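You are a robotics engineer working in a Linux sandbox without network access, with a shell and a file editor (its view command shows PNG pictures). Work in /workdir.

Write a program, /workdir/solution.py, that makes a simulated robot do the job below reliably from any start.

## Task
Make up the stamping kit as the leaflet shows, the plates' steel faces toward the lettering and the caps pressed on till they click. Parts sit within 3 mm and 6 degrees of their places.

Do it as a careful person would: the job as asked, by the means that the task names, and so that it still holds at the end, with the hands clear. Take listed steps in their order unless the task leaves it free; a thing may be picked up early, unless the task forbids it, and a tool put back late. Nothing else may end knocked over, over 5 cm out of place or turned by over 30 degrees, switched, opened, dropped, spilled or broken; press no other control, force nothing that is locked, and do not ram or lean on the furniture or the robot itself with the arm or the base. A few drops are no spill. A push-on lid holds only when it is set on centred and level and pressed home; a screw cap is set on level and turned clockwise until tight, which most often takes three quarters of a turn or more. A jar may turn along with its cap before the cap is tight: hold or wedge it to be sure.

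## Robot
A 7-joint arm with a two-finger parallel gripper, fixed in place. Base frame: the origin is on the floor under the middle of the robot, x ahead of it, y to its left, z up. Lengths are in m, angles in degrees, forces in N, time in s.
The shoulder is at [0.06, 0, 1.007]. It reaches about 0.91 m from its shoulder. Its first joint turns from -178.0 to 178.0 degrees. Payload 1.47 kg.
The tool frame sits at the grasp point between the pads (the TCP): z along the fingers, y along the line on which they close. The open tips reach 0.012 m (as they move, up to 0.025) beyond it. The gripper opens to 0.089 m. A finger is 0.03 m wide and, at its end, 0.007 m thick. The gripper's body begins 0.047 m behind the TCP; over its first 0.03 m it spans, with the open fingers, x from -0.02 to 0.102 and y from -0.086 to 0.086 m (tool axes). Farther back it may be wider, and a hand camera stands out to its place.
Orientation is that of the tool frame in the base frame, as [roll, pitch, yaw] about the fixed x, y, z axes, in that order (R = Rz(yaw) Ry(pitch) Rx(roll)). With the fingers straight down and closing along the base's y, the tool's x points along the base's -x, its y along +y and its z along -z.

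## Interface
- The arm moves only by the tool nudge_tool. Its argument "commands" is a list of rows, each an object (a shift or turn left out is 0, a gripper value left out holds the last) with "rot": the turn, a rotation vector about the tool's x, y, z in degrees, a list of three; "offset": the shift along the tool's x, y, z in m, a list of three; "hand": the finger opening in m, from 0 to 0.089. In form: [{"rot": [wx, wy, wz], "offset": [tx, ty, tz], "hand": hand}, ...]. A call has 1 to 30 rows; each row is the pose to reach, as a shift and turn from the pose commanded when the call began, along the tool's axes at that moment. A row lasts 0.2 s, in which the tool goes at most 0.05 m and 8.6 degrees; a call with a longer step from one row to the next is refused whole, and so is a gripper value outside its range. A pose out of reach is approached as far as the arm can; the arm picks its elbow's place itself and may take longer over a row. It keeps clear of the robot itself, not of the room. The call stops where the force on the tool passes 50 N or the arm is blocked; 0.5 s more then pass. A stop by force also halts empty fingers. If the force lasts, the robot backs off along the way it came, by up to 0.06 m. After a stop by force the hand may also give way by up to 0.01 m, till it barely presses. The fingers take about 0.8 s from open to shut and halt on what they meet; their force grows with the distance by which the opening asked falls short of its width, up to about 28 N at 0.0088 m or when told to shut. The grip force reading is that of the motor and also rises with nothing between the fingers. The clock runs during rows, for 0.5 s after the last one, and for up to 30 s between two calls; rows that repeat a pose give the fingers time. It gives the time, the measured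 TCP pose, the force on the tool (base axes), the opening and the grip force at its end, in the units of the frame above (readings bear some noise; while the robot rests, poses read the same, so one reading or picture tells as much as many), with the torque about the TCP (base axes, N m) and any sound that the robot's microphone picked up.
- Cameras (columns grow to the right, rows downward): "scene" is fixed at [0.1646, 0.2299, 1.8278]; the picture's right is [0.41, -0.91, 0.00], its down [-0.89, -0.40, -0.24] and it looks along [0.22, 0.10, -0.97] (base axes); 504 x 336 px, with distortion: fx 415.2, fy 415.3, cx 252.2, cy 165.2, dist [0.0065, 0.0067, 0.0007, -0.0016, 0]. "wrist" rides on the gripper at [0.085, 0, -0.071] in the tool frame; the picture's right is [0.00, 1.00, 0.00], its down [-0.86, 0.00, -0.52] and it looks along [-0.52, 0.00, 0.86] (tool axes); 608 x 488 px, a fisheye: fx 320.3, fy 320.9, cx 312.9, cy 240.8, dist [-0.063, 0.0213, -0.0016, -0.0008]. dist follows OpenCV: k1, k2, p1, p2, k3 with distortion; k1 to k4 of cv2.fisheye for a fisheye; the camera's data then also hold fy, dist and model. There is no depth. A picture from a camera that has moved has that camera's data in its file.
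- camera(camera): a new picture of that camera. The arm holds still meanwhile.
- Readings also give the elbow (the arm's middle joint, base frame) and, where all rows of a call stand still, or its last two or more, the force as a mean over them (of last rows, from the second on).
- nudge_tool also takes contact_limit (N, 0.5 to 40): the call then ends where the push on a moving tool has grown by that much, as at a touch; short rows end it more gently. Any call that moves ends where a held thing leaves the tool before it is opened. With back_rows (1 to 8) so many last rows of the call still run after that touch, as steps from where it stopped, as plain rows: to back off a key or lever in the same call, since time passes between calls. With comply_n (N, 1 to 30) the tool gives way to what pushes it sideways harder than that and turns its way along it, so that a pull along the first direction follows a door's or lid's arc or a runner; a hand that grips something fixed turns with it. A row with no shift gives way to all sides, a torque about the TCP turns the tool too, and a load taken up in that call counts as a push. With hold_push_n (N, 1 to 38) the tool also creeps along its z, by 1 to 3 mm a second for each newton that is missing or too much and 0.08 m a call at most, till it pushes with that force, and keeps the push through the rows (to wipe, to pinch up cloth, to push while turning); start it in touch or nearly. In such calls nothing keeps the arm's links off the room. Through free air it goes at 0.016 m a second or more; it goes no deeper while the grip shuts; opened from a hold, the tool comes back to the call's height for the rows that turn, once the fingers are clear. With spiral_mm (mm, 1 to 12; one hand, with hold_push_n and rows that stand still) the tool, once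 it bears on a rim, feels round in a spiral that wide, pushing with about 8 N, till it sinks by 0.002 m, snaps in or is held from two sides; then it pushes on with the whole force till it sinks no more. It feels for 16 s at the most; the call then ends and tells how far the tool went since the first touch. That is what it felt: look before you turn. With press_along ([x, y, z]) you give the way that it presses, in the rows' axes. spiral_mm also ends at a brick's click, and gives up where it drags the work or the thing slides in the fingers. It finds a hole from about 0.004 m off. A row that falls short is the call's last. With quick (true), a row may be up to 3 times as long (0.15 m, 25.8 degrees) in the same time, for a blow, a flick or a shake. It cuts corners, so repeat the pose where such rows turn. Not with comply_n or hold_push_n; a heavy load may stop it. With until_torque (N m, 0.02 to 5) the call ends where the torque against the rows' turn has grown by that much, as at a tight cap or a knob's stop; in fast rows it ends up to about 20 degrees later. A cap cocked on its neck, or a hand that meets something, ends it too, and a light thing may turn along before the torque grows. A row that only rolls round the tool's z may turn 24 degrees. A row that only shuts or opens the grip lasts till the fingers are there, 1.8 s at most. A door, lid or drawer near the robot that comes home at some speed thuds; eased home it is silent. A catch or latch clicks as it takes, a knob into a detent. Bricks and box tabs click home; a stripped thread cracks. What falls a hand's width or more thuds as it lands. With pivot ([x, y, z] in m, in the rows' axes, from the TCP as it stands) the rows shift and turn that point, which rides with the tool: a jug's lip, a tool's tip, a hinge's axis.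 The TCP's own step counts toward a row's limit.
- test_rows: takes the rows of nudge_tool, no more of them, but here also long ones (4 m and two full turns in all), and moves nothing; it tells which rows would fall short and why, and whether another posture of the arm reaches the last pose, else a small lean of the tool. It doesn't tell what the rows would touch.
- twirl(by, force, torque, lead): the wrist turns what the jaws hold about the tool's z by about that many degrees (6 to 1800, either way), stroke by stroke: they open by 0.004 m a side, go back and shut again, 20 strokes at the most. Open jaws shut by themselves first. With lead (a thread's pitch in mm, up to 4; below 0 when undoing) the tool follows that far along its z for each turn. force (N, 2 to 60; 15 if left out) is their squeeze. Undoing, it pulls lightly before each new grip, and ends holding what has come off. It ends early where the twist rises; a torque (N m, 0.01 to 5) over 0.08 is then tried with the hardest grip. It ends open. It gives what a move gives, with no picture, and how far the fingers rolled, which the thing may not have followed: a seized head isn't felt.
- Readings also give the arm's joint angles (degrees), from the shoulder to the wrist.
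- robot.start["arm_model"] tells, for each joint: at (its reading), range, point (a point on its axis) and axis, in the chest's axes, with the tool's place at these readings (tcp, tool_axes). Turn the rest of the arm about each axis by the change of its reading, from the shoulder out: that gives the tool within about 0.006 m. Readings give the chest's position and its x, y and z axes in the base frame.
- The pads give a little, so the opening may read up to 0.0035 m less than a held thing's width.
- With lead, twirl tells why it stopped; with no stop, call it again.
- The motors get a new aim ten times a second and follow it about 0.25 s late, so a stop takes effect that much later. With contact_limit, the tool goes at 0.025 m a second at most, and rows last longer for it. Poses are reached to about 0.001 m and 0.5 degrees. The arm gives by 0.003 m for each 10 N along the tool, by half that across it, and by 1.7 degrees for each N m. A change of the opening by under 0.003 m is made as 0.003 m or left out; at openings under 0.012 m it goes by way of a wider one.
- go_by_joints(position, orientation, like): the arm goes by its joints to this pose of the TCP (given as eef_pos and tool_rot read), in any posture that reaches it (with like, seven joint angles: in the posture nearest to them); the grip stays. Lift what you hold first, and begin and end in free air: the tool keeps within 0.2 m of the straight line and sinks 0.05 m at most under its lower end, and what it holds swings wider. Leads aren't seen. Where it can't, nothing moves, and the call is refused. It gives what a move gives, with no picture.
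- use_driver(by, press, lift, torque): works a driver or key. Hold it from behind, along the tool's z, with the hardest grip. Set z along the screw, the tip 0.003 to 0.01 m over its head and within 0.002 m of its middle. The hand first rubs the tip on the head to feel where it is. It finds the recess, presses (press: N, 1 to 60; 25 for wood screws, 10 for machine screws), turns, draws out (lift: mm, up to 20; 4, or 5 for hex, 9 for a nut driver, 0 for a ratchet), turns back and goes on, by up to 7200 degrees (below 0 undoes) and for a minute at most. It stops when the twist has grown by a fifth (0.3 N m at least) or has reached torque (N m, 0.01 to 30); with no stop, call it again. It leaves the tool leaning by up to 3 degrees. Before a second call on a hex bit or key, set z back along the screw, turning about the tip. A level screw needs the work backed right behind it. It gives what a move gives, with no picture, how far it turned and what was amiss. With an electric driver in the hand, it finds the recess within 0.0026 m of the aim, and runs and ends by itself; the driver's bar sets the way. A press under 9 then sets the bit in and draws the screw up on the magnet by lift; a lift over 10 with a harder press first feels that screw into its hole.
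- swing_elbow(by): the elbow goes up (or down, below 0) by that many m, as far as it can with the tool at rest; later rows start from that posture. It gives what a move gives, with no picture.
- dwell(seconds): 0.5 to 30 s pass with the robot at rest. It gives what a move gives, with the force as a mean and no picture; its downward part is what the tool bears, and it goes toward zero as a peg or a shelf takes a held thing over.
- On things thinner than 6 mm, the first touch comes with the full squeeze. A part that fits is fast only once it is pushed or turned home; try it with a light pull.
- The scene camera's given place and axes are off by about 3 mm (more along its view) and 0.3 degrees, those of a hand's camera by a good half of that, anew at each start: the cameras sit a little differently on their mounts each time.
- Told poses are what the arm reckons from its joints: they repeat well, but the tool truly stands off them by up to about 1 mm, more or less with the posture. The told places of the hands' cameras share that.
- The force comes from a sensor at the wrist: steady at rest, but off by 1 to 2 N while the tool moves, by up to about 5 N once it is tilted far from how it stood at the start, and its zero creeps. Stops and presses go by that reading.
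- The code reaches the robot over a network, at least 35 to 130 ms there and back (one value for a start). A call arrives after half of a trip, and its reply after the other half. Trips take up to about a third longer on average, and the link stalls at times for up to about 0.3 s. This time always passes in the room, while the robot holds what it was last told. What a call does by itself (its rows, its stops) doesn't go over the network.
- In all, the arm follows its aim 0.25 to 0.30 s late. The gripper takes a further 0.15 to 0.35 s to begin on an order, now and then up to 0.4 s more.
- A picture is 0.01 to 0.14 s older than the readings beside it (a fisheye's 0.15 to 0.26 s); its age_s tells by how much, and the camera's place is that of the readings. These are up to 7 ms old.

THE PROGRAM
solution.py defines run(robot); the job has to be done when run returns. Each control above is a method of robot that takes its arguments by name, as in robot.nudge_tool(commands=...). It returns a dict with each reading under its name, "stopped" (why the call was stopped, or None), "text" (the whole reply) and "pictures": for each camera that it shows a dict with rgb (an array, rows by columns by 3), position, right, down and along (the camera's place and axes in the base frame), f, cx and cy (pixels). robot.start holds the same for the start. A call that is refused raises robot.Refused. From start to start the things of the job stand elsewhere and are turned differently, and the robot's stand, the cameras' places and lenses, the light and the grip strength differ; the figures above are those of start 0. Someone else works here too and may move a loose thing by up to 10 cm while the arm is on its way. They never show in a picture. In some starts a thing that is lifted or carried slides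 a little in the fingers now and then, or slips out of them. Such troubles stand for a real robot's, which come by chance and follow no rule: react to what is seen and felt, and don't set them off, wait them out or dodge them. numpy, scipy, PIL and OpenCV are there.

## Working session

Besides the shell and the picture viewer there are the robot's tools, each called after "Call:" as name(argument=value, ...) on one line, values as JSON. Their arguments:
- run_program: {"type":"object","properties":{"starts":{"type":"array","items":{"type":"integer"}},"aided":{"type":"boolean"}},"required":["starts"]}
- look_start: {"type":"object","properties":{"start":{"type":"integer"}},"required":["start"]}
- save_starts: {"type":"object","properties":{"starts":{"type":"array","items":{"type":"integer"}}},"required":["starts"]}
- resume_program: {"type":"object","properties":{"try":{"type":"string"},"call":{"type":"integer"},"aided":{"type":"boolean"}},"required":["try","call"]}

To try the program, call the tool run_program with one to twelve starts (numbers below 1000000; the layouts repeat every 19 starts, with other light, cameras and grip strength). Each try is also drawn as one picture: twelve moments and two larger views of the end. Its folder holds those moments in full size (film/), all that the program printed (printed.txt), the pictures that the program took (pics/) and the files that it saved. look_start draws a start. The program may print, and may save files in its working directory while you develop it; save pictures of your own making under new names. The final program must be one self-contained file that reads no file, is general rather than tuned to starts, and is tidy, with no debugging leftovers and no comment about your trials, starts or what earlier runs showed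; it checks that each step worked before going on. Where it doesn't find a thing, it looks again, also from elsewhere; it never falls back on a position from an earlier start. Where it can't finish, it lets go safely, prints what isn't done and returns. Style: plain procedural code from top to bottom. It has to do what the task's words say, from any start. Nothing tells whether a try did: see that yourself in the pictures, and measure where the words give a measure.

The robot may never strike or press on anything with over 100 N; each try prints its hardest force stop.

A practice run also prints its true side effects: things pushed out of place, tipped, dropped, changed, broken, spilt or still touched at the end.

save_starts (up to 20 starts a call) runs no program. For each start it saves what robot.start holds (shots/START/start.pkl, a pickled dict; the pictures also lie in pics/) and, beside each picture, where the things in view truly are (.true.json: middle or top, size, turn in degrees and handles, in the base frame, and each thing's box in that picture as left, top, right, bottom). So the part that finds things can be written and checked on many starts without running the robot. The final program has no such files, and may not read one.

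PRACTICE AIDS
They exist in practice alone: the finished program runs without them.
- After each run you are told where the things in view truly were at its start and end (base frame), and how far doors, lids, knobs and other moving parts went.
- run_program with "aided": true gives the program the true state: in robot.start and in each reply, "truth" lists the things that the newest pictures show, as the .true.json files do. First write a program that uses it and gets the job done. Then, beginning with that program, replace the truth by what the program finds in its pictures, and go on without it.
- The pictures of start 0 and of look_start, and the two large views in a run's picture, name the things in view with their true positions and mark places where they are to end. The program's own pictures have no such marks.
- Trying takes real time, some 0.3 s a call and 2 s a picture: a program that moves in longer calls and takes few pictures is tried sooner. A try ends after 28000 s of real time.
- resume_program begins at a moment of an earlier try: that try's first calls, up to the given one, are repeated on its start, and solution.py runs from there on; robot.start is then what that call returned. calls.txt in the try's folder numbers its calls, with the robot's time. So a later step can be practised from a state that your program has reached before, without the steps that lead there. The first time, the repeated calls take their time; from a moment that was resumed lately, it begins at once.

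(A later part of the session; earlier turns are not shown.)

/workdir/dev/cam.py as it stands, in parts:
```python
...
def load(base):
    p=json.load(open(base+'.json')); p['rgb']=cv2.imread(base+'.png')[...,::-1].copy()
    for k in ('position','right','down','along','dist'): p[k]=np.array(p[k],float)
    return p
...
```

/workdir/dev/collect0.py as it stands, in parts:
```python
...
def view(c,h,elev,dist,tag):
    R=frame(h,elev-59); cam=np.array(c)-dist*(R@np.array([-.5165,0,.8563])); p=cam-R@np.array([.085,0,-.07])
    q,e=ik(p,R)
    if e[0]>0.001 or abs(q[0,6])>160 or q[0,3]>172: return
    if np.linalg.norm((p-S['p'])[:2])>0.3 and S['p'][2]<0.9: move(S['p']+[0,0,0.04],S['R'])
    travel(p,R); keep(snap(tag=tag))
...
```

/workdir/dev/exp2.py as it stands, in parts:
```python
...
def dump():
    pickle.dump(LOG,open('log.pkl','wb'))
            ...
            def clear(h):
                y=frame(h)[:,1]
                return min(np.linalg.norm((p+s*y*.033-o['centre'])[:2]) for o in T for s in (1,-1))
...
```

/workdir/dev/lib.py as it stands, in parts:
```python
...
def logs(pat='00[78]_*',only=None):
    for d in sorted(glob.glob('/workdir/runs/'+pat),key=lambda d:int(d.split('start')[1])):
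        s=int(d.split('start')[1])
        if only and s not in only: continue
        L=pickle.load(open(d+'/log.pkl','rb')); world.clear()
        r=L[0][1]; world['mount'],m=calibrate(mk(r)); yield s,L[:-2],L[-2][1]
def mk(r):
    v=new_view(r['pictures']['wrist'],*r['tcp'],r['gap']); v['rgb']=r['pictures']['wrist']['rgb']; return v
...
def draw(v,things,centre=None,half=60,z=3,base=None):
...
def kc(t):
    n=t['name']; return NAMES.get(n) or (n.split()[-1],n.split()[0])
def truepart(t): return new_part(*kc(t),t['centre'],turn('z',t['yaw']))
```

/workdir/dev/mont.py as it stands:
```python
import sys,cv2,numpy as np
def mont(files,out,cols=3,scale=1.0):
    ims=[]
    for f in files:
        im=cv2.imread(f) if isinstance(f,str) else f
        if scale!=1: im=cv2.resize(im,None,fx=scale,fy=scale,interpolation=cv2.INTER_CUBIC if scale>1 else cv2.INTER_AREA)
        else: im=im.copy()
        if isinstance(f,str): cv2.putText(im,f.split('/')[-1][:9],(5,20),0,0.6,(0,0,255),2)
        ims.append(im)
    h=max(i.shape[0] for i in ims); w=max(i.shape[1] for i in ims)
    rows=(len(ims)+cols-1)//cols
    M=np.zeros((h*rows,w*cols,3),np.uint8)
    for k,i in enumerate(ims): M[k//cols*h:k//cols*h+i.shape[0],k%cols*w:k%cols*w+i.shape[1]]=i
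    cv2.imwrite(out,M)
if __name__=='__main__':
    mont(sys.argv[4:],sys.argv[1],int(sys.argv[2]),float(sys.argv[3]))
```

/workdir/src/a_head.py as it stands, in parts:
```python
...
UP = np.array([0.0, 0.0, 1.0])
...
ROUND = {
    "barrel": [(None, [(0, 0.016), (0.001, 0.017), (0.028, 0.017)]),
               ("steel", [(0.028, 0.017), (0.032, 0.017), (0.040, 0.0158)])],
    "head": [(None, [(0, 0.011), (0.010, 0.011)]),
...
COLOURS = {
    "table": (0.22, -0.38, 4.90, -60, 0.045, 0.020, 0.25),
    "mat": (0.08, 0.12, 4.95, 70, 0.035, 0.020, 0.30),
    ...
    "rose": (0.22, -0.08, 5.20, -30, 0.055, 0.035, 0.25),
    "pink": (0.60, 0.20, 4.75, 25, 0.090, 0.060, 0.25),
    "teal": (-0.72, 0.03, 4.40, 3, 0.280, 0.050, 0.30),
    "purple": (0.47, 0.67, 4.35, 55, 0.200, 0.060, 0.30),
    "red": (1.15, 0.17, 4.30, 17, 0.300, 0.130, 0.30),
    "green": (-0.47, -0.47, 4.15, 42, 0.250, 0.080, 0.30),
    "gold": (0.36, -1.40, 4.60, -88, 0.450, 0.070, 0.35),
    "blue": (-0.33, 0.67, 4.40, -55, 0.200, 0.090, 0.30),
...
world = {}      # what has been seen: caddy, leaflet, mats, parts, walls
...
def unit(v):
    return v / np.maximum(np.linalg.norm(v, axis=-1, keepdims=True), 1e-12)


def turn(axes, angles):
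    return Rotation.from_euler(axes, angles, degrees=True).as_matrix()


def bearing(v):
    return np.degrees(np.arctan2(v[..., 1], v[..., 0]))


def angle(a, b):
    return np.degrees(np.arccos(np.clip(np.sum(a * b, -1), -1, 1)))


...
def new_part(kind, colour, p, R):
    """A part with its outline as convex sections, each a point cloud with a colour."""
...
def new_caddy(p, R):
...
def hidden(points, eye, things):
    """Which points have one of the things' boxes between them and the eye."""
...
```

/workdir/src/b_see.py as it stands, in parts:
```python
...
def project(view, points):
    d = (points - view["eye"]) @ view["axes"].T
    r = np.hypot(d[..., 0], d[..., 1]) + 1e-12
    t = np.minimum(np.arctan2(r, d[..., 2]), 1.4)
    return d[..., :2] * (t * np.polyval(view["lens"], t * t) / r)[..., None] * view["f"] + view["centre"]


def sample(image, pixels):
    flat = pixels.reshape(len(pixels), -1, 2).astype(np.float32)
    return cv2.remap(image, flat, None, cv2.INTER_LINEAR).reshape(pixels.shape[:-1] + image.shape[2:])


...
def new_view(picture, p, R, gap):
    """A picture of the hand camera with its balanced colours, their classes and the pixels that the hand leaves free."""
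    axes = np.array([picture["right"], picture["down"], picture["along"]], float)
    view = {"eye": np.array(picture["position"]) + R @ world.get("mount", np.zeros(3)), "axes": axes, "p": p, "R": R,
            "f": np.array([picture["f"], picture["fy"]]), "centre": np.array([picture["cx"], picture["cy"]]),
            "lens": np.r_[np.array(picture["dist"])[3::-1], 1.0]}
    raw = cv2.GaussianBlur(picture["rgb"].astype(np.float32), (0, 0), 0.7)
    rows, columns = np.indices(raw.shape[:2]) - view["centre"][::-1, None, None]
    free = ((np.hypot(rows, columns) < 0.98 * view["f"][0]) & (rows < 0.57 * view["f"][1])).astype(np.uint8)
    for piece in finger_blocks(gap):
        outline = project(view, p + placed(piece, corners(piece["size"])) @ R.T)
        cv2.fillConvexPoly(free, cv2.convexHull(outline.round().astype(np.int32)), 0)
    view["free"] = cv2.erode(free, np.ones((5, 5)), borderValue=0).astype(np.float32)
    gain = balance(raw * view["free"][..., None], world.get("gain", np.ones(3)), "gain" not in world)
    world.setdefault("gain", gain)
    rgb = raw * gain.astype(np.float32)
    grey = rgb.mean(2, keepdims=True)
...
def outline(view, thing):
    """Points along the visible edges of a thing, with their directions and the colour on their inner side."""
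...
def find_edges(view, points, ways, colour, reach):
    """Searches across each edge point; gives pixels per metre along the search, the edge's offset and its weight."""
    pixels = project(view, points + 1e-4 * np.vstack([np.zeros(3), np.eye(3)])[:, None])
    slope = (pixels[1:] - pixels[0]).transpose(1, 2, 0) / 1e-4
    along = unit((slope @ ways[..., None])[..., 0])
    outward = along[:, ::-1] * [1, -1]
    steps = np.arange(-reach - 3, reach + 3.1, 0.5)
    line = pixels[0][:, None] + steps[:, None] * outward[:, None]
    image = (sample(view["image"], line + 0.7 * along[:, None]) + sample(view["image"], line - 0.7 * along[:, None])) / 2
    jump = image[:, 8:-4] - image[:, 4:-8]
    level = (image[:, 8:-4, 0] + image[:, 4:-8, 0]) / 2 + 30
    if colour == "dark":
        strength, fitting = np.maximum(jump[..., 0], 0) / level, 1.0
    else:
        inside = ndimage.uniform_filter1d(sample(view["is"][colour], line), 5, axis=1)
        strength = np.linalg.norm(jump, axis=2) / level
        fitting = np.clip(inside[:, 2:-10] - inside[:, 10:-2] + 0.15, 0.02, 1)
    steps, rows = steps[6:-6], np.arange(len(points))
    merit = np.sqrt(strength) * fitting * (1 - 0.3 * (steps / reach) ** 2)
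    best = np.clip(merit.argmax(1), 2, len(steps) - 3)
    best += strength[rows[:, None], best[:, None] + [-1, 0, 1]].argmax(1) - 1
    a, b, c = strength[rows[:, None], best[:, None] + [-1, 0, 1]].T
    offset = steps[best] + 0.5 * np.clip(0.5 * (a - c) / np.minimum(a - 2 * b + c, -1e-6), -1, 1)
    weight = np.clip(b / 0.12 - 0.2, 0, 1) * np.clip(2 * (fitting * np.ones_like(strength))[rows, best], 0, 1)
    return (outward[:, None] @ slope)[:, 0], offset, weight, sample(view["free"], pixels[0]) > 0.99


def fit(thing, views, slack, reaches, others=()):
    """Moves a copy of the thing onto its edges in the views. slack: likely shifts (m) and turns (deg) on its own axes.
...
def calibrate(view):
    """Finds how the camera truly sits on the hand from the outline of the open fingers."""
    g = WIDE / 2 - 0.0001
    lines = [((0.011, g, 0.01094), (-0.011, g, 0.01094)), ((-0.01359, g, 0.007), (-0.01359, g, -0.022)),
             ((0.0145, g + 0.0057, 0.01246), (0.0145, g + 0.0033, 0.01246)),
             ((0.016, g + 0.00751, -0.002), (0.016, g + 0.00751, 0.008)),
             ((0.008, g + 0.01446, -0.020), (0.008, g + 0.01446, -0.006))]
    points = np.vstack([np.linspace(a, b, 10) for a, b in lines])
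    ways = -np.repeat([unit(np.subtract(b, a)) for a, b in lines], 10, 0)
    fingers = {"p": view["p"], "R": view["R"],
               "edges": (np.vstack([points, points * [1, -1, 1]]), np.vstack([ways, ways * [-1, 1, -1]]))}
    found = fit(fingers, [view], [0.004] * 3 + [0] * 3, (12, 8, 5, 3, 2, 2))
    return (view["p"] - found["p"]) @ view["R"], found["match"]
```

View /tmp/a.png

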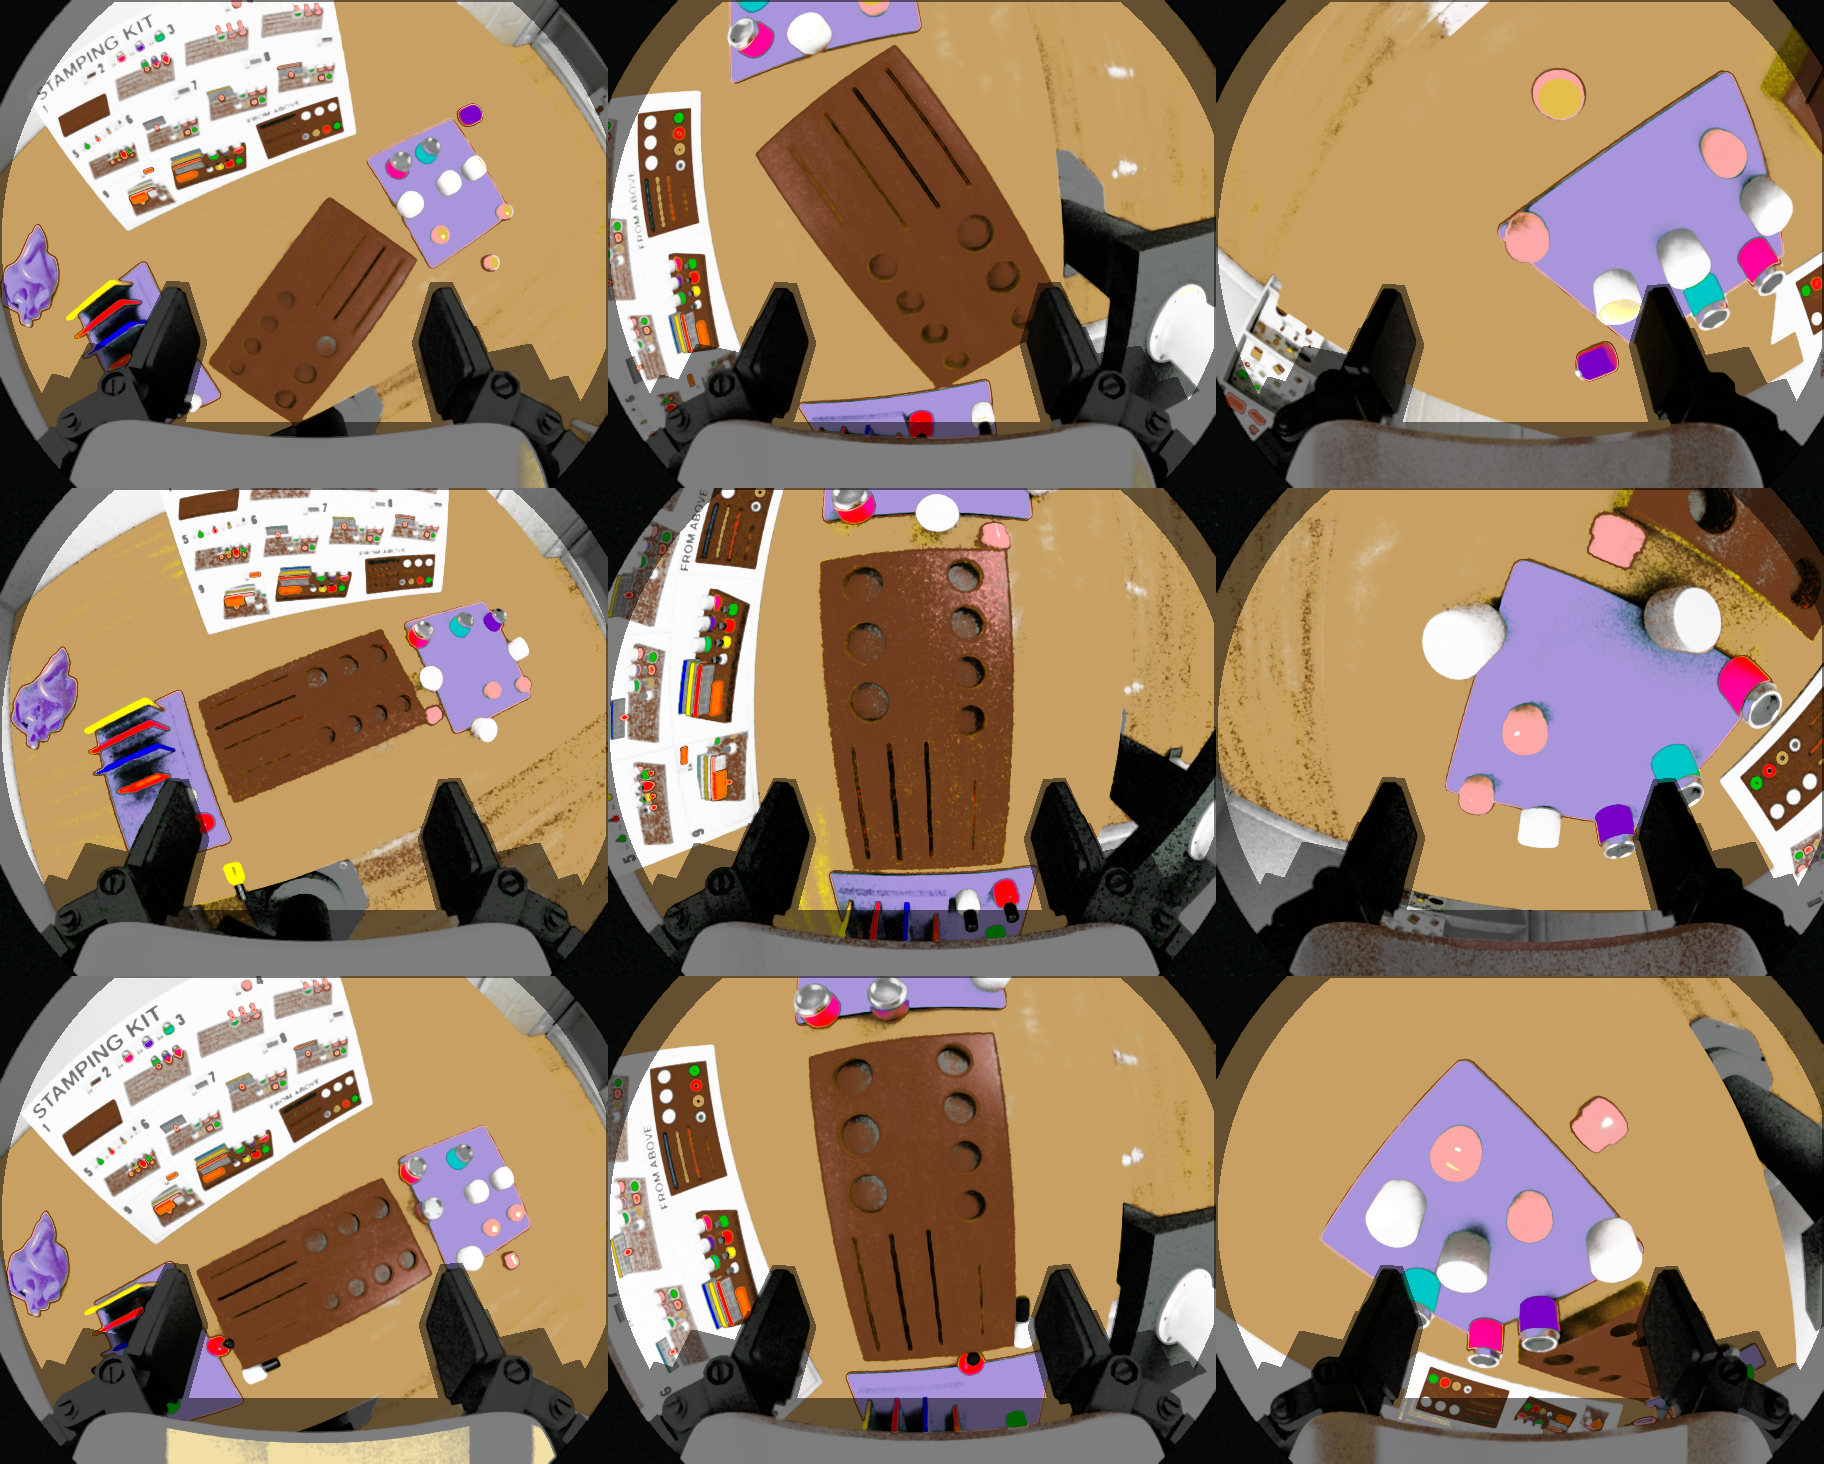

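```bash
cd /workdir && python3 - <<'E'
s=open('src/b_see.py').read()
s=s.replace('''strength, fitting = np.maximum(jump[..., 0], 0) / level, 1.0''','''strength, fitting = np.maximum(jump[..., 0], 0), np.ones_like(level)''')
s=s.replace('''strength = np.linalg.norm(jump, axis=2) / level''','''strength = np.linalg.norm(jump, axis=2)''')
s=s.replace('''merit = np.sqrt(strength) * fitting''','''merit = np.sqrt(strength / level) * fitting''')
s=s.replace('''weight = np.clip(b / 0.12 - 0.2, 0, 1) * np.clip(2 * (fitting * np.ones_like(strength))[rows, best], 0, 1)''','''weight = np.clip(b / level[rows, best] / 0.12 - 0.2, 0, 1) * np.minimum(2 * fitting[rows, best], 1)''')
s=s.replace("0.98 * view[\"f\"][0]","1.02 * view[\"f\"][0]")
open('src/b_see.py','w').write(s)
s=open('src/a_head.py').read()
s=s.replace('"pink": (0.60, 0.20, 4.75, 25, 0.090, 0.060, 0.25)','"pink": (0.60, 0.15, 4.70, -70, 0.100, 0.085, 0.28)')
s=s.replace('"red": (1.15, 0.17, 4.30, 17, 0.300, 0.130, 0.30)','"red": (1.20, 0.18, 4.25, 17, 0.270, 0.130, 0.30)')
s=s.replace('"table": (0.22, -0.38, 4.90, -60, 0.045, 0.020, 0.25)','"table": (0.22, -0.39, 4.85, -62, 0.060, 0.020, 0.30)')
s=s.replace('"gold": (0.36, -1.40, 4.60, -88, 0.450, 0.070, 0.35)','"gold": (0.36, -1.50, 4.60, -88, 0.400, 0.070, 0.35)')
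open('src/a_head.py','w').write(s)
E
cat > /tmp/t.py <<'E'
exec(open('/workdir/dev/lib.py').read())
import collections
Ms=[]; E=collections.defaultdict(list); RES=collections.defaultdict(list); ims=[]
for s in range(19):
    st=pickle.load(open(f'shots/{s}/start.pkl','rb')); world.clear()
    Ms.append(calibrate(new_view(st['pictures']['wrist'],np.array(st['eef_pos']),turn('xyz',st['tool_rot']),.089))[0])
for s,L,T in logs('010_*'): Ms.append(world['mount'])
for s,L,T in logs():
    Ms.append(world['mount'])
    V=[(tag,mk(r)) for tag,r in L]
    c=[t for t in T if 'caddy' in t['name']][0]; cad=new_caddy(c['centre'],turn('z',c['yaw']))
    parts=[truepart(t) for t in T if t['tilt']<3 and t is not c]
    cv=[v for tag,v in V if tag=='caddy']
    f=fit(cad,cv,[.01,.01,.01,0,0,3],(6,4,3,2,2),parts)
    each=[(fit(f,[v],[.01,.01,.01,0,0,3],(3,2,2),parts)['p']-f['p'])*1000 for v in cv]
    print(s,(f['p']-cad['p'])*1000,'%.2f %.2f'%(bearing(f['R'][:,0])-c['yaw'],f['match']),*np.round(each,1))
    for t in T:
        vs=[v for tag,v in V if tag==t['name']+'@'+str(t['centre'])]
        if t['tilt']>2 or not vs or (s==30 and 'teal' in t['name']): continue
        p=truepart(t); oth=[o for o in parts if np.linalg.norm(o['p']-p['p'])>.005]+[cad]
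        g=fit(p,vs,[.005,.005,.005 if len(vs)>1 else 0,10,10,0],(6,4,3,2,2),oth)
        E[p['kind'],p['colour']].append(np.r_[(g['p']-p['p'])*1000,angle(g['R'][:,2],UP),g['match']])
        if s in (23,32) and len(vs)>1 and len(ims)<24: ims.append(draw(vs[0],[g],g['p'],half=45))
Ms=np.array(Ms)*1000; print('mount',Ms.mean(0),Ms.std(0))
for k,e in E.items(): e=np.array(e); print(k,len(e),np.median(e,0),e.std(0),abs(e).max(0))
mont(ims,'/tmp/a.png',6)
E
python3 /tmp/t.py
```

```text
19 [-0.16 -0.33 -5.17] -0.66 0.51 [-1.1 -2.4  3.1] [ 1.7 -2.5  3.2] [-0.3  2.6  3.7] [-1.9 -0.7  2. ]
20 [-0.11  0.37 -4.28] 0.28 0.63 [-0.9 -1.2  2.1] [ 0.6 -2.3  2.3] [1.4 0.7 3. ] [-0.8  1.3  1.7]
21 [ 0.31 -0.59 -3.54] 0.31 0.69 [ 0.1 -1.1  1.4] [-0.  -0.3  0.7] [-0.5  1.4  1.6] [-1.8 -0.2  1.9]
22 [ 0.06  0.07 -3.95] 0.07 0.65 [-1.6 -0.4  1.5] [-0.1 -1.2  1.8] [0.6 0.4 3.3] [-1.2  1.   1.9]
23 [ 0.24 -0.01 -3.2 ] 0.28 0.76 [-0.2 -0.4  0.7] [ 1.3 -0.9  1.4] [-0.5  0.5  0.7] [-1.2  0.6  0.8]
24 [-0.32 -0.5  -3.36] 0.19 0.69 [-1.  -1.9  1.6] [0.9 0.4 1.5] [0.6 0.5 1.1] [-0.8  0.4  0.8]
25 [-0.12 -1.21 -3.15] 0.16 0.71 [-0.5 -1.1  1.2] [ 0.6 -1.   0.8] [0.3 1.1 1.3] [-0.9  0.8  1.4]
28 [ 0.88 -0.62 -3.9 ] 0.21 0.50 [-0.8 -1.3  1.5] [ 0.7 -2.4  1.7] [-0.4  2.8  2.4] [-1.5  0.1  2.2]
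29 [ 1.39  0.18 -2.58] 0.08 0.71 [-0.4 -0.5  1.2] [1.4 0.  1.2] [0.2 1.  0.5] [-0.7 -0.1  1.1]
30 [ 0.52 -0.59 -2.99] 0.03 0.54 [-0.7 -0.6  1. ] [ 1.3 -0.4  1.4] [-0.3  2.6  1.3] [-2.5  0.8  1.8]
31 [ 0.13 -0.27 -5.04] 0.30 0.64 [-1.2 -0.3  1.2] [ 1.3 -1.5  2.1] [0.8 1.1 2.3] [-0.7 -0.1  2.3]
32 [-0.25  0.31 -3.36] -0.05 0.76 [-0.7 -0.1  1. ] [ 0.  -1.1  0.8] [0.2 1.1 0.9] [-0.3  1.5  1.2]
34 [ 1.1   0.37 -2.95] -0.02 0.66 [ 0.9 -1.1  1.5] [ 0.4 -0.4  2.2] [-1.   0.4  2.5] [-1.9 -0.4  1.5]
37 [ 1.73 -0.76 -3.45] -0.02 0.39 [1.2 0.7 2.7] [ 1.4 -0.3  1.4] [-1.8  1.5  1.4] [-1.9 -0.7  0.8]
mount [ 0.32  0.28 -0.18] [1.4  1.18 1.9 ]
('barrel', 'teal') 12 [ 0.08 -0.42 -2.56  1.17  0.59] [1.02 0.94 1.41 1.93 0.1 ] [1.89 2.38 4.38 5.53 0.65]
('head', 'rose') 30 [ 0.06 -0.96  0.    4.47  0.8 ] [0.74 0.81 1.08 1.61 0.12] [2.17 3.4  3.41 7.91 0.96]
('barrel', 'pink') 14 [ 0.02 -0.32 -3.05  0.94  0.57] [0.55 0.72 1.28 0.77 0.05] [1.1  1.63 4.93 3.21 0.63]
('polish', 'red') 9 [ 0.16 -0.33 -3.52  0.4   0.63] [0.44 0.76 0.65 0.15 0.08] [0.83 1.78 4.66 0.75 0.73]
('polish', 'green') 14 [ 0.13 -0.07 -3.31  0.74  0.64] [0.41 0.61 0.69 0.42 0.05] [0.79 1.33 5.24 1.72 0.71]
('polish', 'white') 9 [-0.12  0.02 -3.27  0.39  0.77] [0.6  0.68 1.12 0.36 0.06] [1.25 1.86 3.98 1.4  0.81]
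('cap', 'white') 13 [ 0.07 -1.76 -0.    7.98  0.72] [1.63 2.24 0.   2.   0.05] [ 3.13  3.89  0.   10.33  0.8 ]
('polish', 'gold') 8 [-0.2   0.66 -3.54  0.57  0.64] [0.64 1.05 0.86 0.26 0.07] [1.   2.82 4.93 0.95 0.71]
('barrel', 'purple') 3 [ 0.07 -0.69 -0.    5.66  0.54] [0.74 0.92 0.   0.56 0.01] [1.24 1.52 0.   6.16 0.55]
```

View /tmp/a.png

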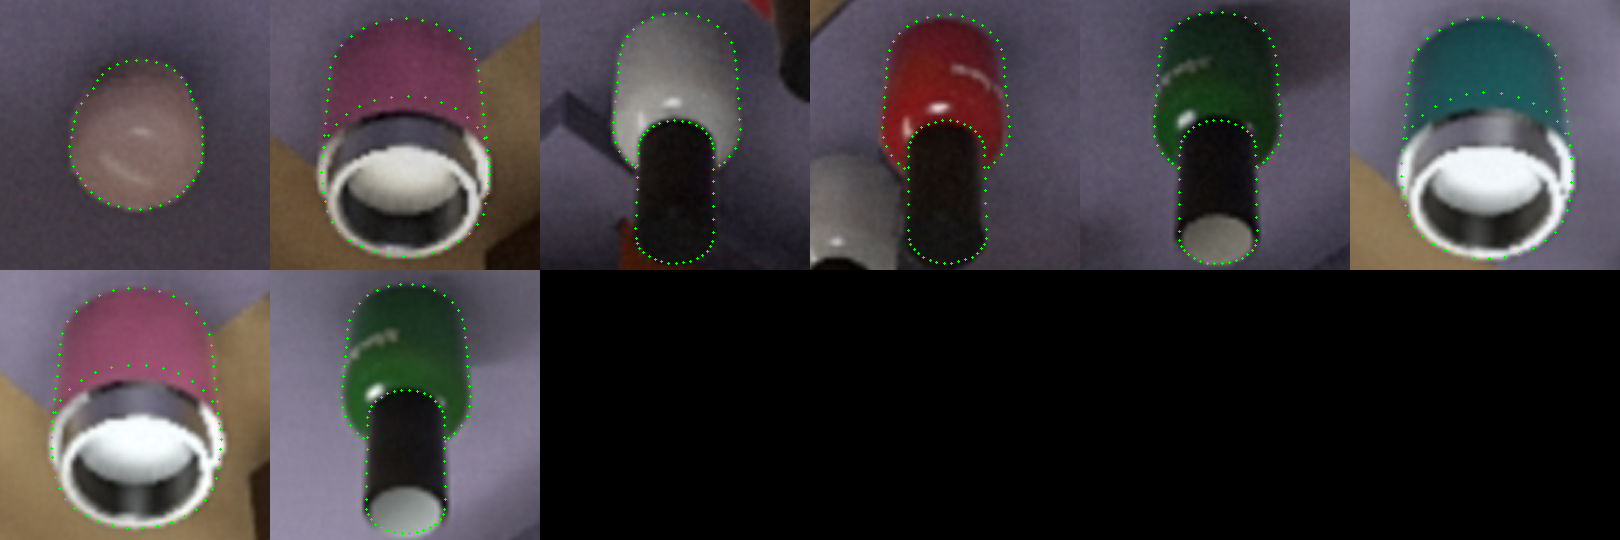

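```bash
cd /workdir && cat > /tmp/t.py <<'E'
exec(open('/workdir/dev/lib.py').read())
# per view: camera correction (camera axes) given true caddy z, joint xy/yaw
from scipy.optimize import least_squares
D=[]
for s,L,T in logs():
    c=[t for t in T if 'caddy' in t['name']][0]; cad=new_caddy(c['centre'],turn('z',c['yaw']))
    parts=[truepart(t) for t in T if t['tilt']<3 and t is not c]
    obs=[]
    for tag,r in L:
        if tag not in('caddy','survey'): continue
        v=mk(r); f=fit(cad,[v],[.01,.01,.01,1,1,3],(6,4,3,2,2),parts)
        if f['match']<.5 or f['seen']<200: continue
        for P,W,col in outline(v,f):
            if col!='dark': continue
            sl,off,w,vis=find_edges(v,P,W,col,2); m=vis&(w>.5)&~hidden(P,v['eye'],parts)
            if not m.any(): continue
            u=project(v,P); t=unit(project(v,P+1e-4*W)-u); n=t[:,::-1]*[1,-1]
            obs.append(({k:v[k] for k in('eye','axes','f','centre','lens')},((P-f['p'])@f['R'])[m],(u+off[:,None]*n)[m],n[m],len(obs) and obs[-1][4]+(obs[-1][5] is not r),r))
    O=[]
    for k in sorted({o[4] for o in obs}):
        g=[o for o in obs if o[4]==k]; O.append((g[0][0],*[np.vstack([o[i] for o in g]) for i in (1,2,3)]))
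    D.append((s,cad,O))
pickle.dump(D,open('/tmp/D.pkl','wb'))
E
python3 /tmp/t.py; cat > /tmp/t2.py <<'E'
exec(open('/workdir/dev/lib.py').read())
from scipy.optimize import least_squares
D=pickle.load(open('/tmp/D.pkl','rb'))
def res(x,cad,O):
    R=cad['R']@turn('z',x[2]); p=cad['p']+[x[0]/1e3,x[1]/1e3,0]; out=[]
    for v,P,u,n in O:
        v=dict(v,eye=v['eye']+x[3:6]@v['axes']/1e3,axes=Rotation.from_rotvec(x[6:9],degrees=True).as_matrix().T@v['axes'],f=v['f']*(1+x[9]/100))
        out.append(((project(v,p+P@R.T)-u)*n).sum(1))
    return np.concatenate(out)
for name,free in (('pos',[3,4,5]),('rot',[6,7,8]),('pos+rot',[3,4,5,6,7,8]),('f',[9]),('all',[3,4,5,6,7,8,9])):
    X=[]
    for s,cad,O in D:
        idx=[0,1,2]+free
        def f(y):
            x=np.zeros(10); x[idx]=y; return res(x,cad,O)
        r=least_squares(f,np.zeros(len(idx)),loss='soft_l1',f_scale=.4); X.append(np.r_[r.x[3:],np.median(abs(r.fun))])
    X=np.array(X); print(name,X.mean(0),X.std(0))
E
python3 /tmp/t2.py
```

```text
pos [ 0.27  1.79 -1.55  0.4 ] [0.57 0.51 0.81 0.11]
rot [-0.31  0.04 -0.01  0.45] [0.11 0.1  0.14 0.1 ]
pos+rot [-0.14  2.29 -1.8   0.09  0.07 -0.05  0.33] [1.16 0.99 0.52 0.22 0.21 0.14 0.08]
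f [-0.5   0.86] [0.27 0.23]
all [-0.11  2.27 -0.73  0.09  0.06 -0.06 -0.25  0.32] [1.16 1.02 1.44 0.22 0.21 0.15 0.43 0.07]
```

```bash
cd /workdir && cat > /tmp/t2.py <<'E'
exec(open('/workdir/dev/lib.py').read())
from scipy.optimize import least_squares
D=pickle.load(open('/tmp/D.pkl','rb'))
# per start: rotation about the fingers (keeps finger fit); shared: translation, rotation
def res(x,g,cad,O):
    R=cad['R']@turn('z',x[2]); p=cad['p']+[x[0]/1e3,x[1]/1e3,0]; out=[]
    for v,P,u,n in O:
        w=np.radians(x[3:6]); piv=np.array([0,.03,.11])
        v=dict(v,eye=v['eye']+(g[:3]/1e3-np.cross(w,piv))@v['axes'],axes=Rotation.from_rotvec(x[3:6]+g[3:6],degrees=True).as_matrix().T@v['axes'])
        out.append(((project(v,p+P@R.T)-u)*n).sum(1)[::3])
    return np.concatenate(out+[x[3:6]/.1*1.5])
n=len(D)
for free in (3,6):
    f=lambda y:np.concatenate([res(y[6*k:6*k+6],np.r_[y[6*n:],np.zeros(6-free)],cad,O) for k,(s,cad,O) in enumerate(D)])
    r=least_squares(f,np.zeros(6*n+free),loss='soft_l1',f_scale=.4,max_nfev=12); print(r.x[6*n:],np.median(abs(r.fun)),r.x[:6*n].reshape(n,6).std(0),r.x[:6*n].reshape(n,6).mean(0))
# per view residual pattern
for s,cad,O in D[:5]:
    k=[d[0] for d in D].index(s); out=[]
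    for o in O:
        g=np.r_[r.x[6*n:]]; x=r.x[6*k:6*k+6]
        q=least_squares(lambda d:res(x+np.r_[d,0,0,0],g,cad,[o]),np.zeros(3),loss='soft_l1',f_scale=.4); out.append(np.round(q.x,1))
    print(s,*out)
E
python3 /tmp/t2.py
```

```text
[ 0.05  2.24 -1.66] 0.3431792174759953 [0.61 0.57 0.25 0.15 0.15 0.13] [ 0.18 -0.24  0.17  0.14  0.07 -0.03]
[-0.04  2.79 -1.82  0.25  0.03 -0.02] 0.3412062161634871 [0.61 0.56 0.25 0.15 0.15 0.13] [ 0.2  -0.24  0.18 -0.09  0.04 -0.02]
19 [-0.  -0.1 -0.1] [-0.3  0.   0.1] [-0.3 -0.7 -0.1] [-0.4  1.  -0.2] [ 0.1  0.3 -0.1] [ 0.2 -0.3 -0. ] [0.4 0.8 0.3] [-0.4 -0.5 -0. ]
20 [-0.7 -0.5 -0.2] [-0.4  0.6 -0.2] [ 0.9 -1.2 -0.4] [-0.2 -0.6  0.1] [ 0.6 -0.6  0.3] [ 0.1  0.  -0.2] [-0.4  1.1  0.1]
21 [0.4 0.3 0. ] [ 0.  -0.2 -0. ] [-0.3 -0.3 -0. ] [-0.1 -0.7 -0. ] [ 0.9 -0.4 -0.1] [-0.4  0.4 -0.1] [0.2 0.5 0.2] [-0.5 -0.1  0. ]
22 [0.2 0.  0.1] [ 0.3 -0.4  0.2] [ 0.2  0.7 -0.1] [0.2 0.5 0. ] [-0.6 -0.2  0.1] [ 0.1  0.1 -0. ] [ 0.4 -0.9 -0.2] [-0.2  0.3  0.2]
23 [-0.2  0.4  0.1] [-1.6  1.3  0.1] [ 0.4  0.4 -0.1] [-0. -1. -0.] [0.  0.1 0. ] [ 0.5 -0.4  0.2] [-0.1 -0.6 -0.1] [-0.3  0.5 -0.2]
```

```bash
cd /workdir && python3 - <<'E'
s=open('src/b_see.py').read()
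a=s.index("    lines = [((0.011"); b=s.index("    points = np.vstack([np.linspace")
s=s[:a]+'''    lines = [((0.0101, g, 0.00844), (-0.0119, g, 0.00844)), ((-0.0145, g, 0.0045), (-0.0145, g, -0.0245)),
             ((0.0136, g + 0.0057, 0.00996), (0.0136, g + 0.0033, 0.00996)),
             ((0.0151, g + 0.0075, -0.0045), (0.0151, g + 0.0075, 0.0055)),
             ((0.0071, g + 0.0145, -0.0225), (0.0071, g + 0.0145, -0.0085))]
'''+s[b:]
open('src/b_see.py','w').write(s)
s=open('src/a_head.py').read()
s=s.replace('''[(None, [(0, 0.016), (0.001, 0.017), (0.028, 0.017)]),
               ("steel", [(0.028, 0.017), (0.032, 0.017), (0.040, 0.0158)])]''','''[(None, [(0, 0.016), (0.001, 0.017), (0.032, 0.017)]),
               ("steel", [(0.032, 0.0162), (0.040, 0.0158)])]''')
open('src/a_head.py','w').write(s)
E
cat > dev/profile.py <<'E'
exec(open('/workdir/dev/lib.py').read())
import collections
E=collections.defaultdict(list); RES=collections.defaultdict(list); ims=[]; C=[]
for s,L,T in logs():
    V=[(tag,mk(r)) for tag,r in L if tag!='rack']
    c=[t for t in T if 'caddy' in t['name']][0]; cad=new_caddy(c['centre'],turn('z',c['yaw']))
    parts=[truepart(t) for t in T if t['tilt']<3 and t is not c]
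    cv=[v for tag,v in V if tag=='caddy']
    f=fit(cad,cv,[.01,.01,.01,0,0,3],(6,4,3,2,2),parts); C.append(np.r_[(f['p']-cad['p'])*1000,f['match']])
    for t in T:
        vs=[v for tag,v in V if tag==t['name']+'@'+str(t['centre'])]
        if t['tilt']>2 or not vs or (s==30 and 'teal' in t['name']): continue
        p=truepart(t); oth=[o for o in parts if np.linalg.norm(o['p']-p['p'])>.005]+[cad]
        g=fit(p,vs,[.005,.005,.005 if len(vs)>1 else 0,10,10,0],(6,4,3,2,2),oth)
        E[p['kind']].append(np.r_[(g['p']-p['p'])*1000,angle(g['R'][:,2],UP),g['match']])
        for v in vs:
            g=fit(p,[v],[.002,.002,0.0003,0,0,0],(6,4,3,2,2),oth)
            for P,W,col in outline(v,g):
                if not len(P): continue
                sl,off,w,vis=find_edges(v,P,W,col,3); l=(P-g['p'])@g['R']; m=vis&(w>.5)
                rad=unit(l*[1,1,0]); nn=unit(sl)
                RES[p['kind'],col==p['colour']].append(np.c_[l[:,2]*1e3+g['size'][2]*500,off/np.linalg.norm(sl,axis=1)*1e3,nn[:,2],(nn*rad).sum(1)][m])
C=np.array(C); print('caddy',C.mean(0),C.std(0))
for k,e in E.items(): e=np.array(e); print(k,len(e),np.median(e,0),e.std(0),abs(e).max(0))
for k,r in RES.items():
    r=np.vstack(r); print(k)
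    hb=np.round(r[:,0]/2)*2; nb=np.digitize(r[:,2],[-.35,.35])-1
    print('   ',' '.join('%d%s:%.2f'%(h,'v-^'[n+1],np.median(r[(hb==h)&(nb==n),1])) for h in np.unique(hb) for n in (-1,0,1) if ((hb==h)&(nb==n)).sum()>15))
E
python3 dev/profile.py
```

```text
caddy [ 0.15 -0.31  0.3   0.67] [0.56 0.56 0.77 0.1 ]
barrel 29 [ 0.08 -0.27 -0.04  1.15  0.62] [0.83 0.8  1.06 0.44 0.07] [2.88 1.94 3.31 2.45 0.75]
head 30 [-0.02  0.52  0.    8.9   0.72] [0.63 1.18 1.08 4.5  0.08] [ 1.59  2.37  4.62 15.3   0.84]
polish 40 [ 0.03 -0.08 -0.18  0.42  0.65] [0.48 0.8  0.67 0.38 0.08] [1.08 2.8  2.03 1.76 0.82]
cap 13 [0.12 0.47 0.   1.81 0.74] [1.36 1.15 0.   1.28 0.04] [3.49 2.41 0.   4.4  0.82]
('barrel', False)
    32v:0.17 32-:0.78 34-:0.94 36-:0.79 38-:0.26 40-:-0.71 40^:-0.12
('barrel', True)
    0v:-0.43 0-:-0.23 2v:-0.45 2-:-0.22 6-:-0.14 10-:-0.08 14-:-0.07 18-:-0.09 22-:0.07 26-:0.33
('head', True)
    0v:0.35 0-:0.58 10v:0.48 10-:0.25 12-:0.27 14-:0.19 16-:0.18 18-:0.25 18^:0.52 20^:0.58 22^:0.58
('polish', False)
    32v:0.31 32-:0.00 34v:0.31 34-:-0.01 38-:-0.23 42-:-0.04 46-:0.00 50-:0.00 52-:0.08 56-:0.41 58-:0.28 58^:0.14
('polish', True)
    2v:-0.16 2-:-0.43 4-:-0.69 8-:-0.49 10-:-0.34 14-:-0.40 18-:-0.40 22-:-0.34 26-:-0.41 26^:-0.33 28-:-0.51 28^:-0.18 30^:0.04
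('cap', True)
    0v:-0.14 0-:0.11 2-:0.28 6-:0.26 8-:0.29 12-:0.26 16-:0.28 20-:0.24 22-:0.22 26-:0.06 28-:-0.03 28^:0.00
```

```bash
cd /workdir && cat > src/c_find.py <<'E'

# ---------------------------------------------------------------- finding things

def frame_on(axis):
    side = unit(np.cross(axis, [0.6, 0.8, 0.0]) if abs(axis[2]) > 0.999 else np.cross(UP, axis))
    return np.array([np.cross(side, axis), side, axis]).T


def blob_centre(views, colour, guess):
    """The point where the lines of sight to the patch of that colour nearest to the guess meet."""
    offsets = np.array([(a, b) for a in range(-8, 9) for b in range(-8, 9) if a * a + b * b <= 64]) * 0.003
    for _ in range(6):
        normal, pull = 0.02 * np.eye(3), np.zeros(3)
        for view in views:
            across = frame_on(unit(guess - view["eye"]))[:, :2]
            pixels = project(view, guess + offsets @ across.T)
            weight = sample(view["is"][colour], pixels) * sample(view["free"], pixels)
            normal += weight.mean() * across @ across.T
            pull += across @ (weight @ offsets) / len(weight)
        guess = guess + np.linalg.solve(normal, pull)
    return guess


def pose_round(kind, colour, guess, views, others):
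    """Fits a round part that may stand, lie, lean or be upside down near the guess."""
    centre = blob_centre(views, colour, guess)
    scale = 0.2 / min(np.linalg.norm(view["eye"] - centre) for view in views)
    axes = [UP, -UP] + [turn("yz", [tilt, h]) @ UP for tilt, step in ((90, 45), (45, 60)) for h in range(0, 360, step)]
    tries = []
    for axis in axes if kind != "cap" else axes[:1] + axes[2:6] + axes[10:]:
        part = new_part(kind, colour, centre, frame_on(axis))
        part["p"] = centre + axis * {"polish": 0.013, "barrel": 0.005}.get(kind, 0)
        tries.append(fit(part, views, [0.006] * 3 + [20, 20, 0], (round(9 * scale) + 1, round(5 * scale) + 1), others))
    tries.sort(key=lambda part: -part["match"])
    tries = [fit(part, views, [0.006] * 3 + [20, 20, 0], (4, 3, 2, 2), others) for part in tries[:5]]
    best = max(tries, key=lambda part: part["match"])
    if kind == "cap" and best["R"][2, 2] < 0:
        best["R"] = frame_on(-best["R"][:, 2])
    for part in tries:
        for end in (UP, -UP):
            if angle(part["R"][:, 2], end) < 25:
                level = fit(dict(part, R=frame_on(end)), views, [0.006] * 3 + [0] * 3, (3, 2, 2), others)
                level["match"] += 0.04
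                best = max(best, level, key=lambda part: part["match"])
    return best

E
cat > dev/posetest.py <<'E'
exec(open('/workdir/dev/lib.py').read())
ims=[]; t0=time.time(); n=0
for s,L,T in logs():
    c=[t for t in T if 'caddy' in t['name']][0]; cad=new_caddy(c['centre'],turn('z',c['yaw']))
    parts=[truepart(t) for t in T if t['tilt']<3 and t is not c]
    for t in T:
        rs=[r for tag,r in L if tag==t['name']+'@'+str(t['centre'])]
        if not rs or (s==30 and 'teal' in t['name']) or (len(sys.argv)>1 and sys.argv[1] not in t['name']) or (t['tilt']<3 and len(rs)<2): continue
        vs=[mk(r) for r in rs]
        p=truepart(t); oth=[o for o in parts if np.linalg.norm(o['p']-p['p'])>.005]+[cad]
        g=pose_round(*kc(t),p['p']+np.random.normal(0,.004,3),vs,oth); n+=1
        tilt=angle(g['R'][:,2],UP); e=(g['p']-p['p'])*1000
        bad=abs(tilt-t['tilt'])>6 or abs(e).max()>3.5
        if bad or t['tilt']>2:
            print(s,t['name'],len(vs),t['tilt'],'%.0f'%tilt,np.round(e,1),'%.2f'%g['match'],'BAD'*int(bad))
            if bad or 'head' in t['name']: ims+=[draw(v,[g],g['p'],half=32,z=4) for v in vs]
print(n,time.time()-t0)
mont(ims[:42],'/tmp/a.png',7)
E
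python3 dev/posetest.py
```

```text
19 silicone head 2 0 11 [-0.2 -0.2  0.1] 0.64 BAD
19 silicone head 2 90 92 [-0.6 -0.   0.7] 0.67 
19 white mini polish 2 90 88 [-1.8  0.5 -0.6] 0.68 
19 gold mini polish 2 90 88 [ 2.2 -0.1 -1.9] 0.64 
19 stamper cap 2 18 17 [ 0.3  0.2 -1.4] 0.71 
20 teal stamper barrel 2 0 0 [ 1.6 -3.  -5.1] 0.44 BAD
20 silicone head 1 180 37 [ 5.   4.7 -2.9] 0.74 BAD
20 gold mini polish 2 90 88 [ 0.3 -0.4  0.4] 0.51 
21 gold mini polish 2 90 87 [ 1.5 -0.  -0.9] 0.58 
21 red mini polish 2 90 87 [-0.1  0.9  0.7] 0.40 
22 white mini polish 2 90 87 [-0.2  0.1  0.5] 0.63 
23 silicone head 1 90 88 [ 1.  -1.6  4. ] 0.71 BAD
23 gold mini polish 2 90 88 [1.  0.3 0.7] 0.53 
23 stamper cap 2 24 24 [ 0.3 -0.5  0.3] 0.69 
24 silicone head 1 180 30 [ -9.   18.1 -17. ] 0.68 BAD
25 silicone head 1 90 84 [ 3.3  6.1 -6. ] 0.52 BAD
25 gold mini polish 1 90 84 [0.1 0.8 2.6] 0.58 
28 silicone head 1 180 31 [-10.5  17.8 -17. ] 0.72 BAD
29 silicone head 2 0 7 [ 0.4 -0.9  2.2] 0.73 BAD
29 red mini polish 2 56 56 [-0.3  1.8  1. ] 0.53 
30 silicone head 1 180 37 [ 4.2  4.8 -4.3] 0.74 BAD
30 red mini polish 2 90 50 [-3.1  3.4  8.4] 0.23 BAD
31 silicone head 1 90 86 [-2.9  5.9 -5.3] 0.62 BAD
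31 red mini polish 2 43 42 [0.  0.1 0.4] 0.62 
32 silicone head 2 90 90 [-0.6 -0.8  0.3] 0.54 
32 white mini polish 2 90 88 [-1.2  1.1  0.3] 0.69 
32 gold mini polish 2 90 88 [ 0.1 -0.8  0.1] 0.59 
32 red mini polish 2 45 45 [-0.9  0.  -1. ] 0.57 
34 teal stamper barrel 2 20 21 [ 3.6 -0.6 -2.5] 0.36 BAD
34 white mini polish 2 90 87 [1.3 1.5 0.8] 0.58 
37 silicone head 2 57 55 [-0.4  0.2  1. ] 0.67 
37 silicone head 2 0 101 [-0.4 -3.1  2.7] 0.59 BAD
37 white mini polish 2 25 24 [-0.4 -0.2  1.4] 0.59 
37 stamper cap 2 18 19 [ 0.8 -1.6  0.8] 0.53 
105 48.664466381073
```

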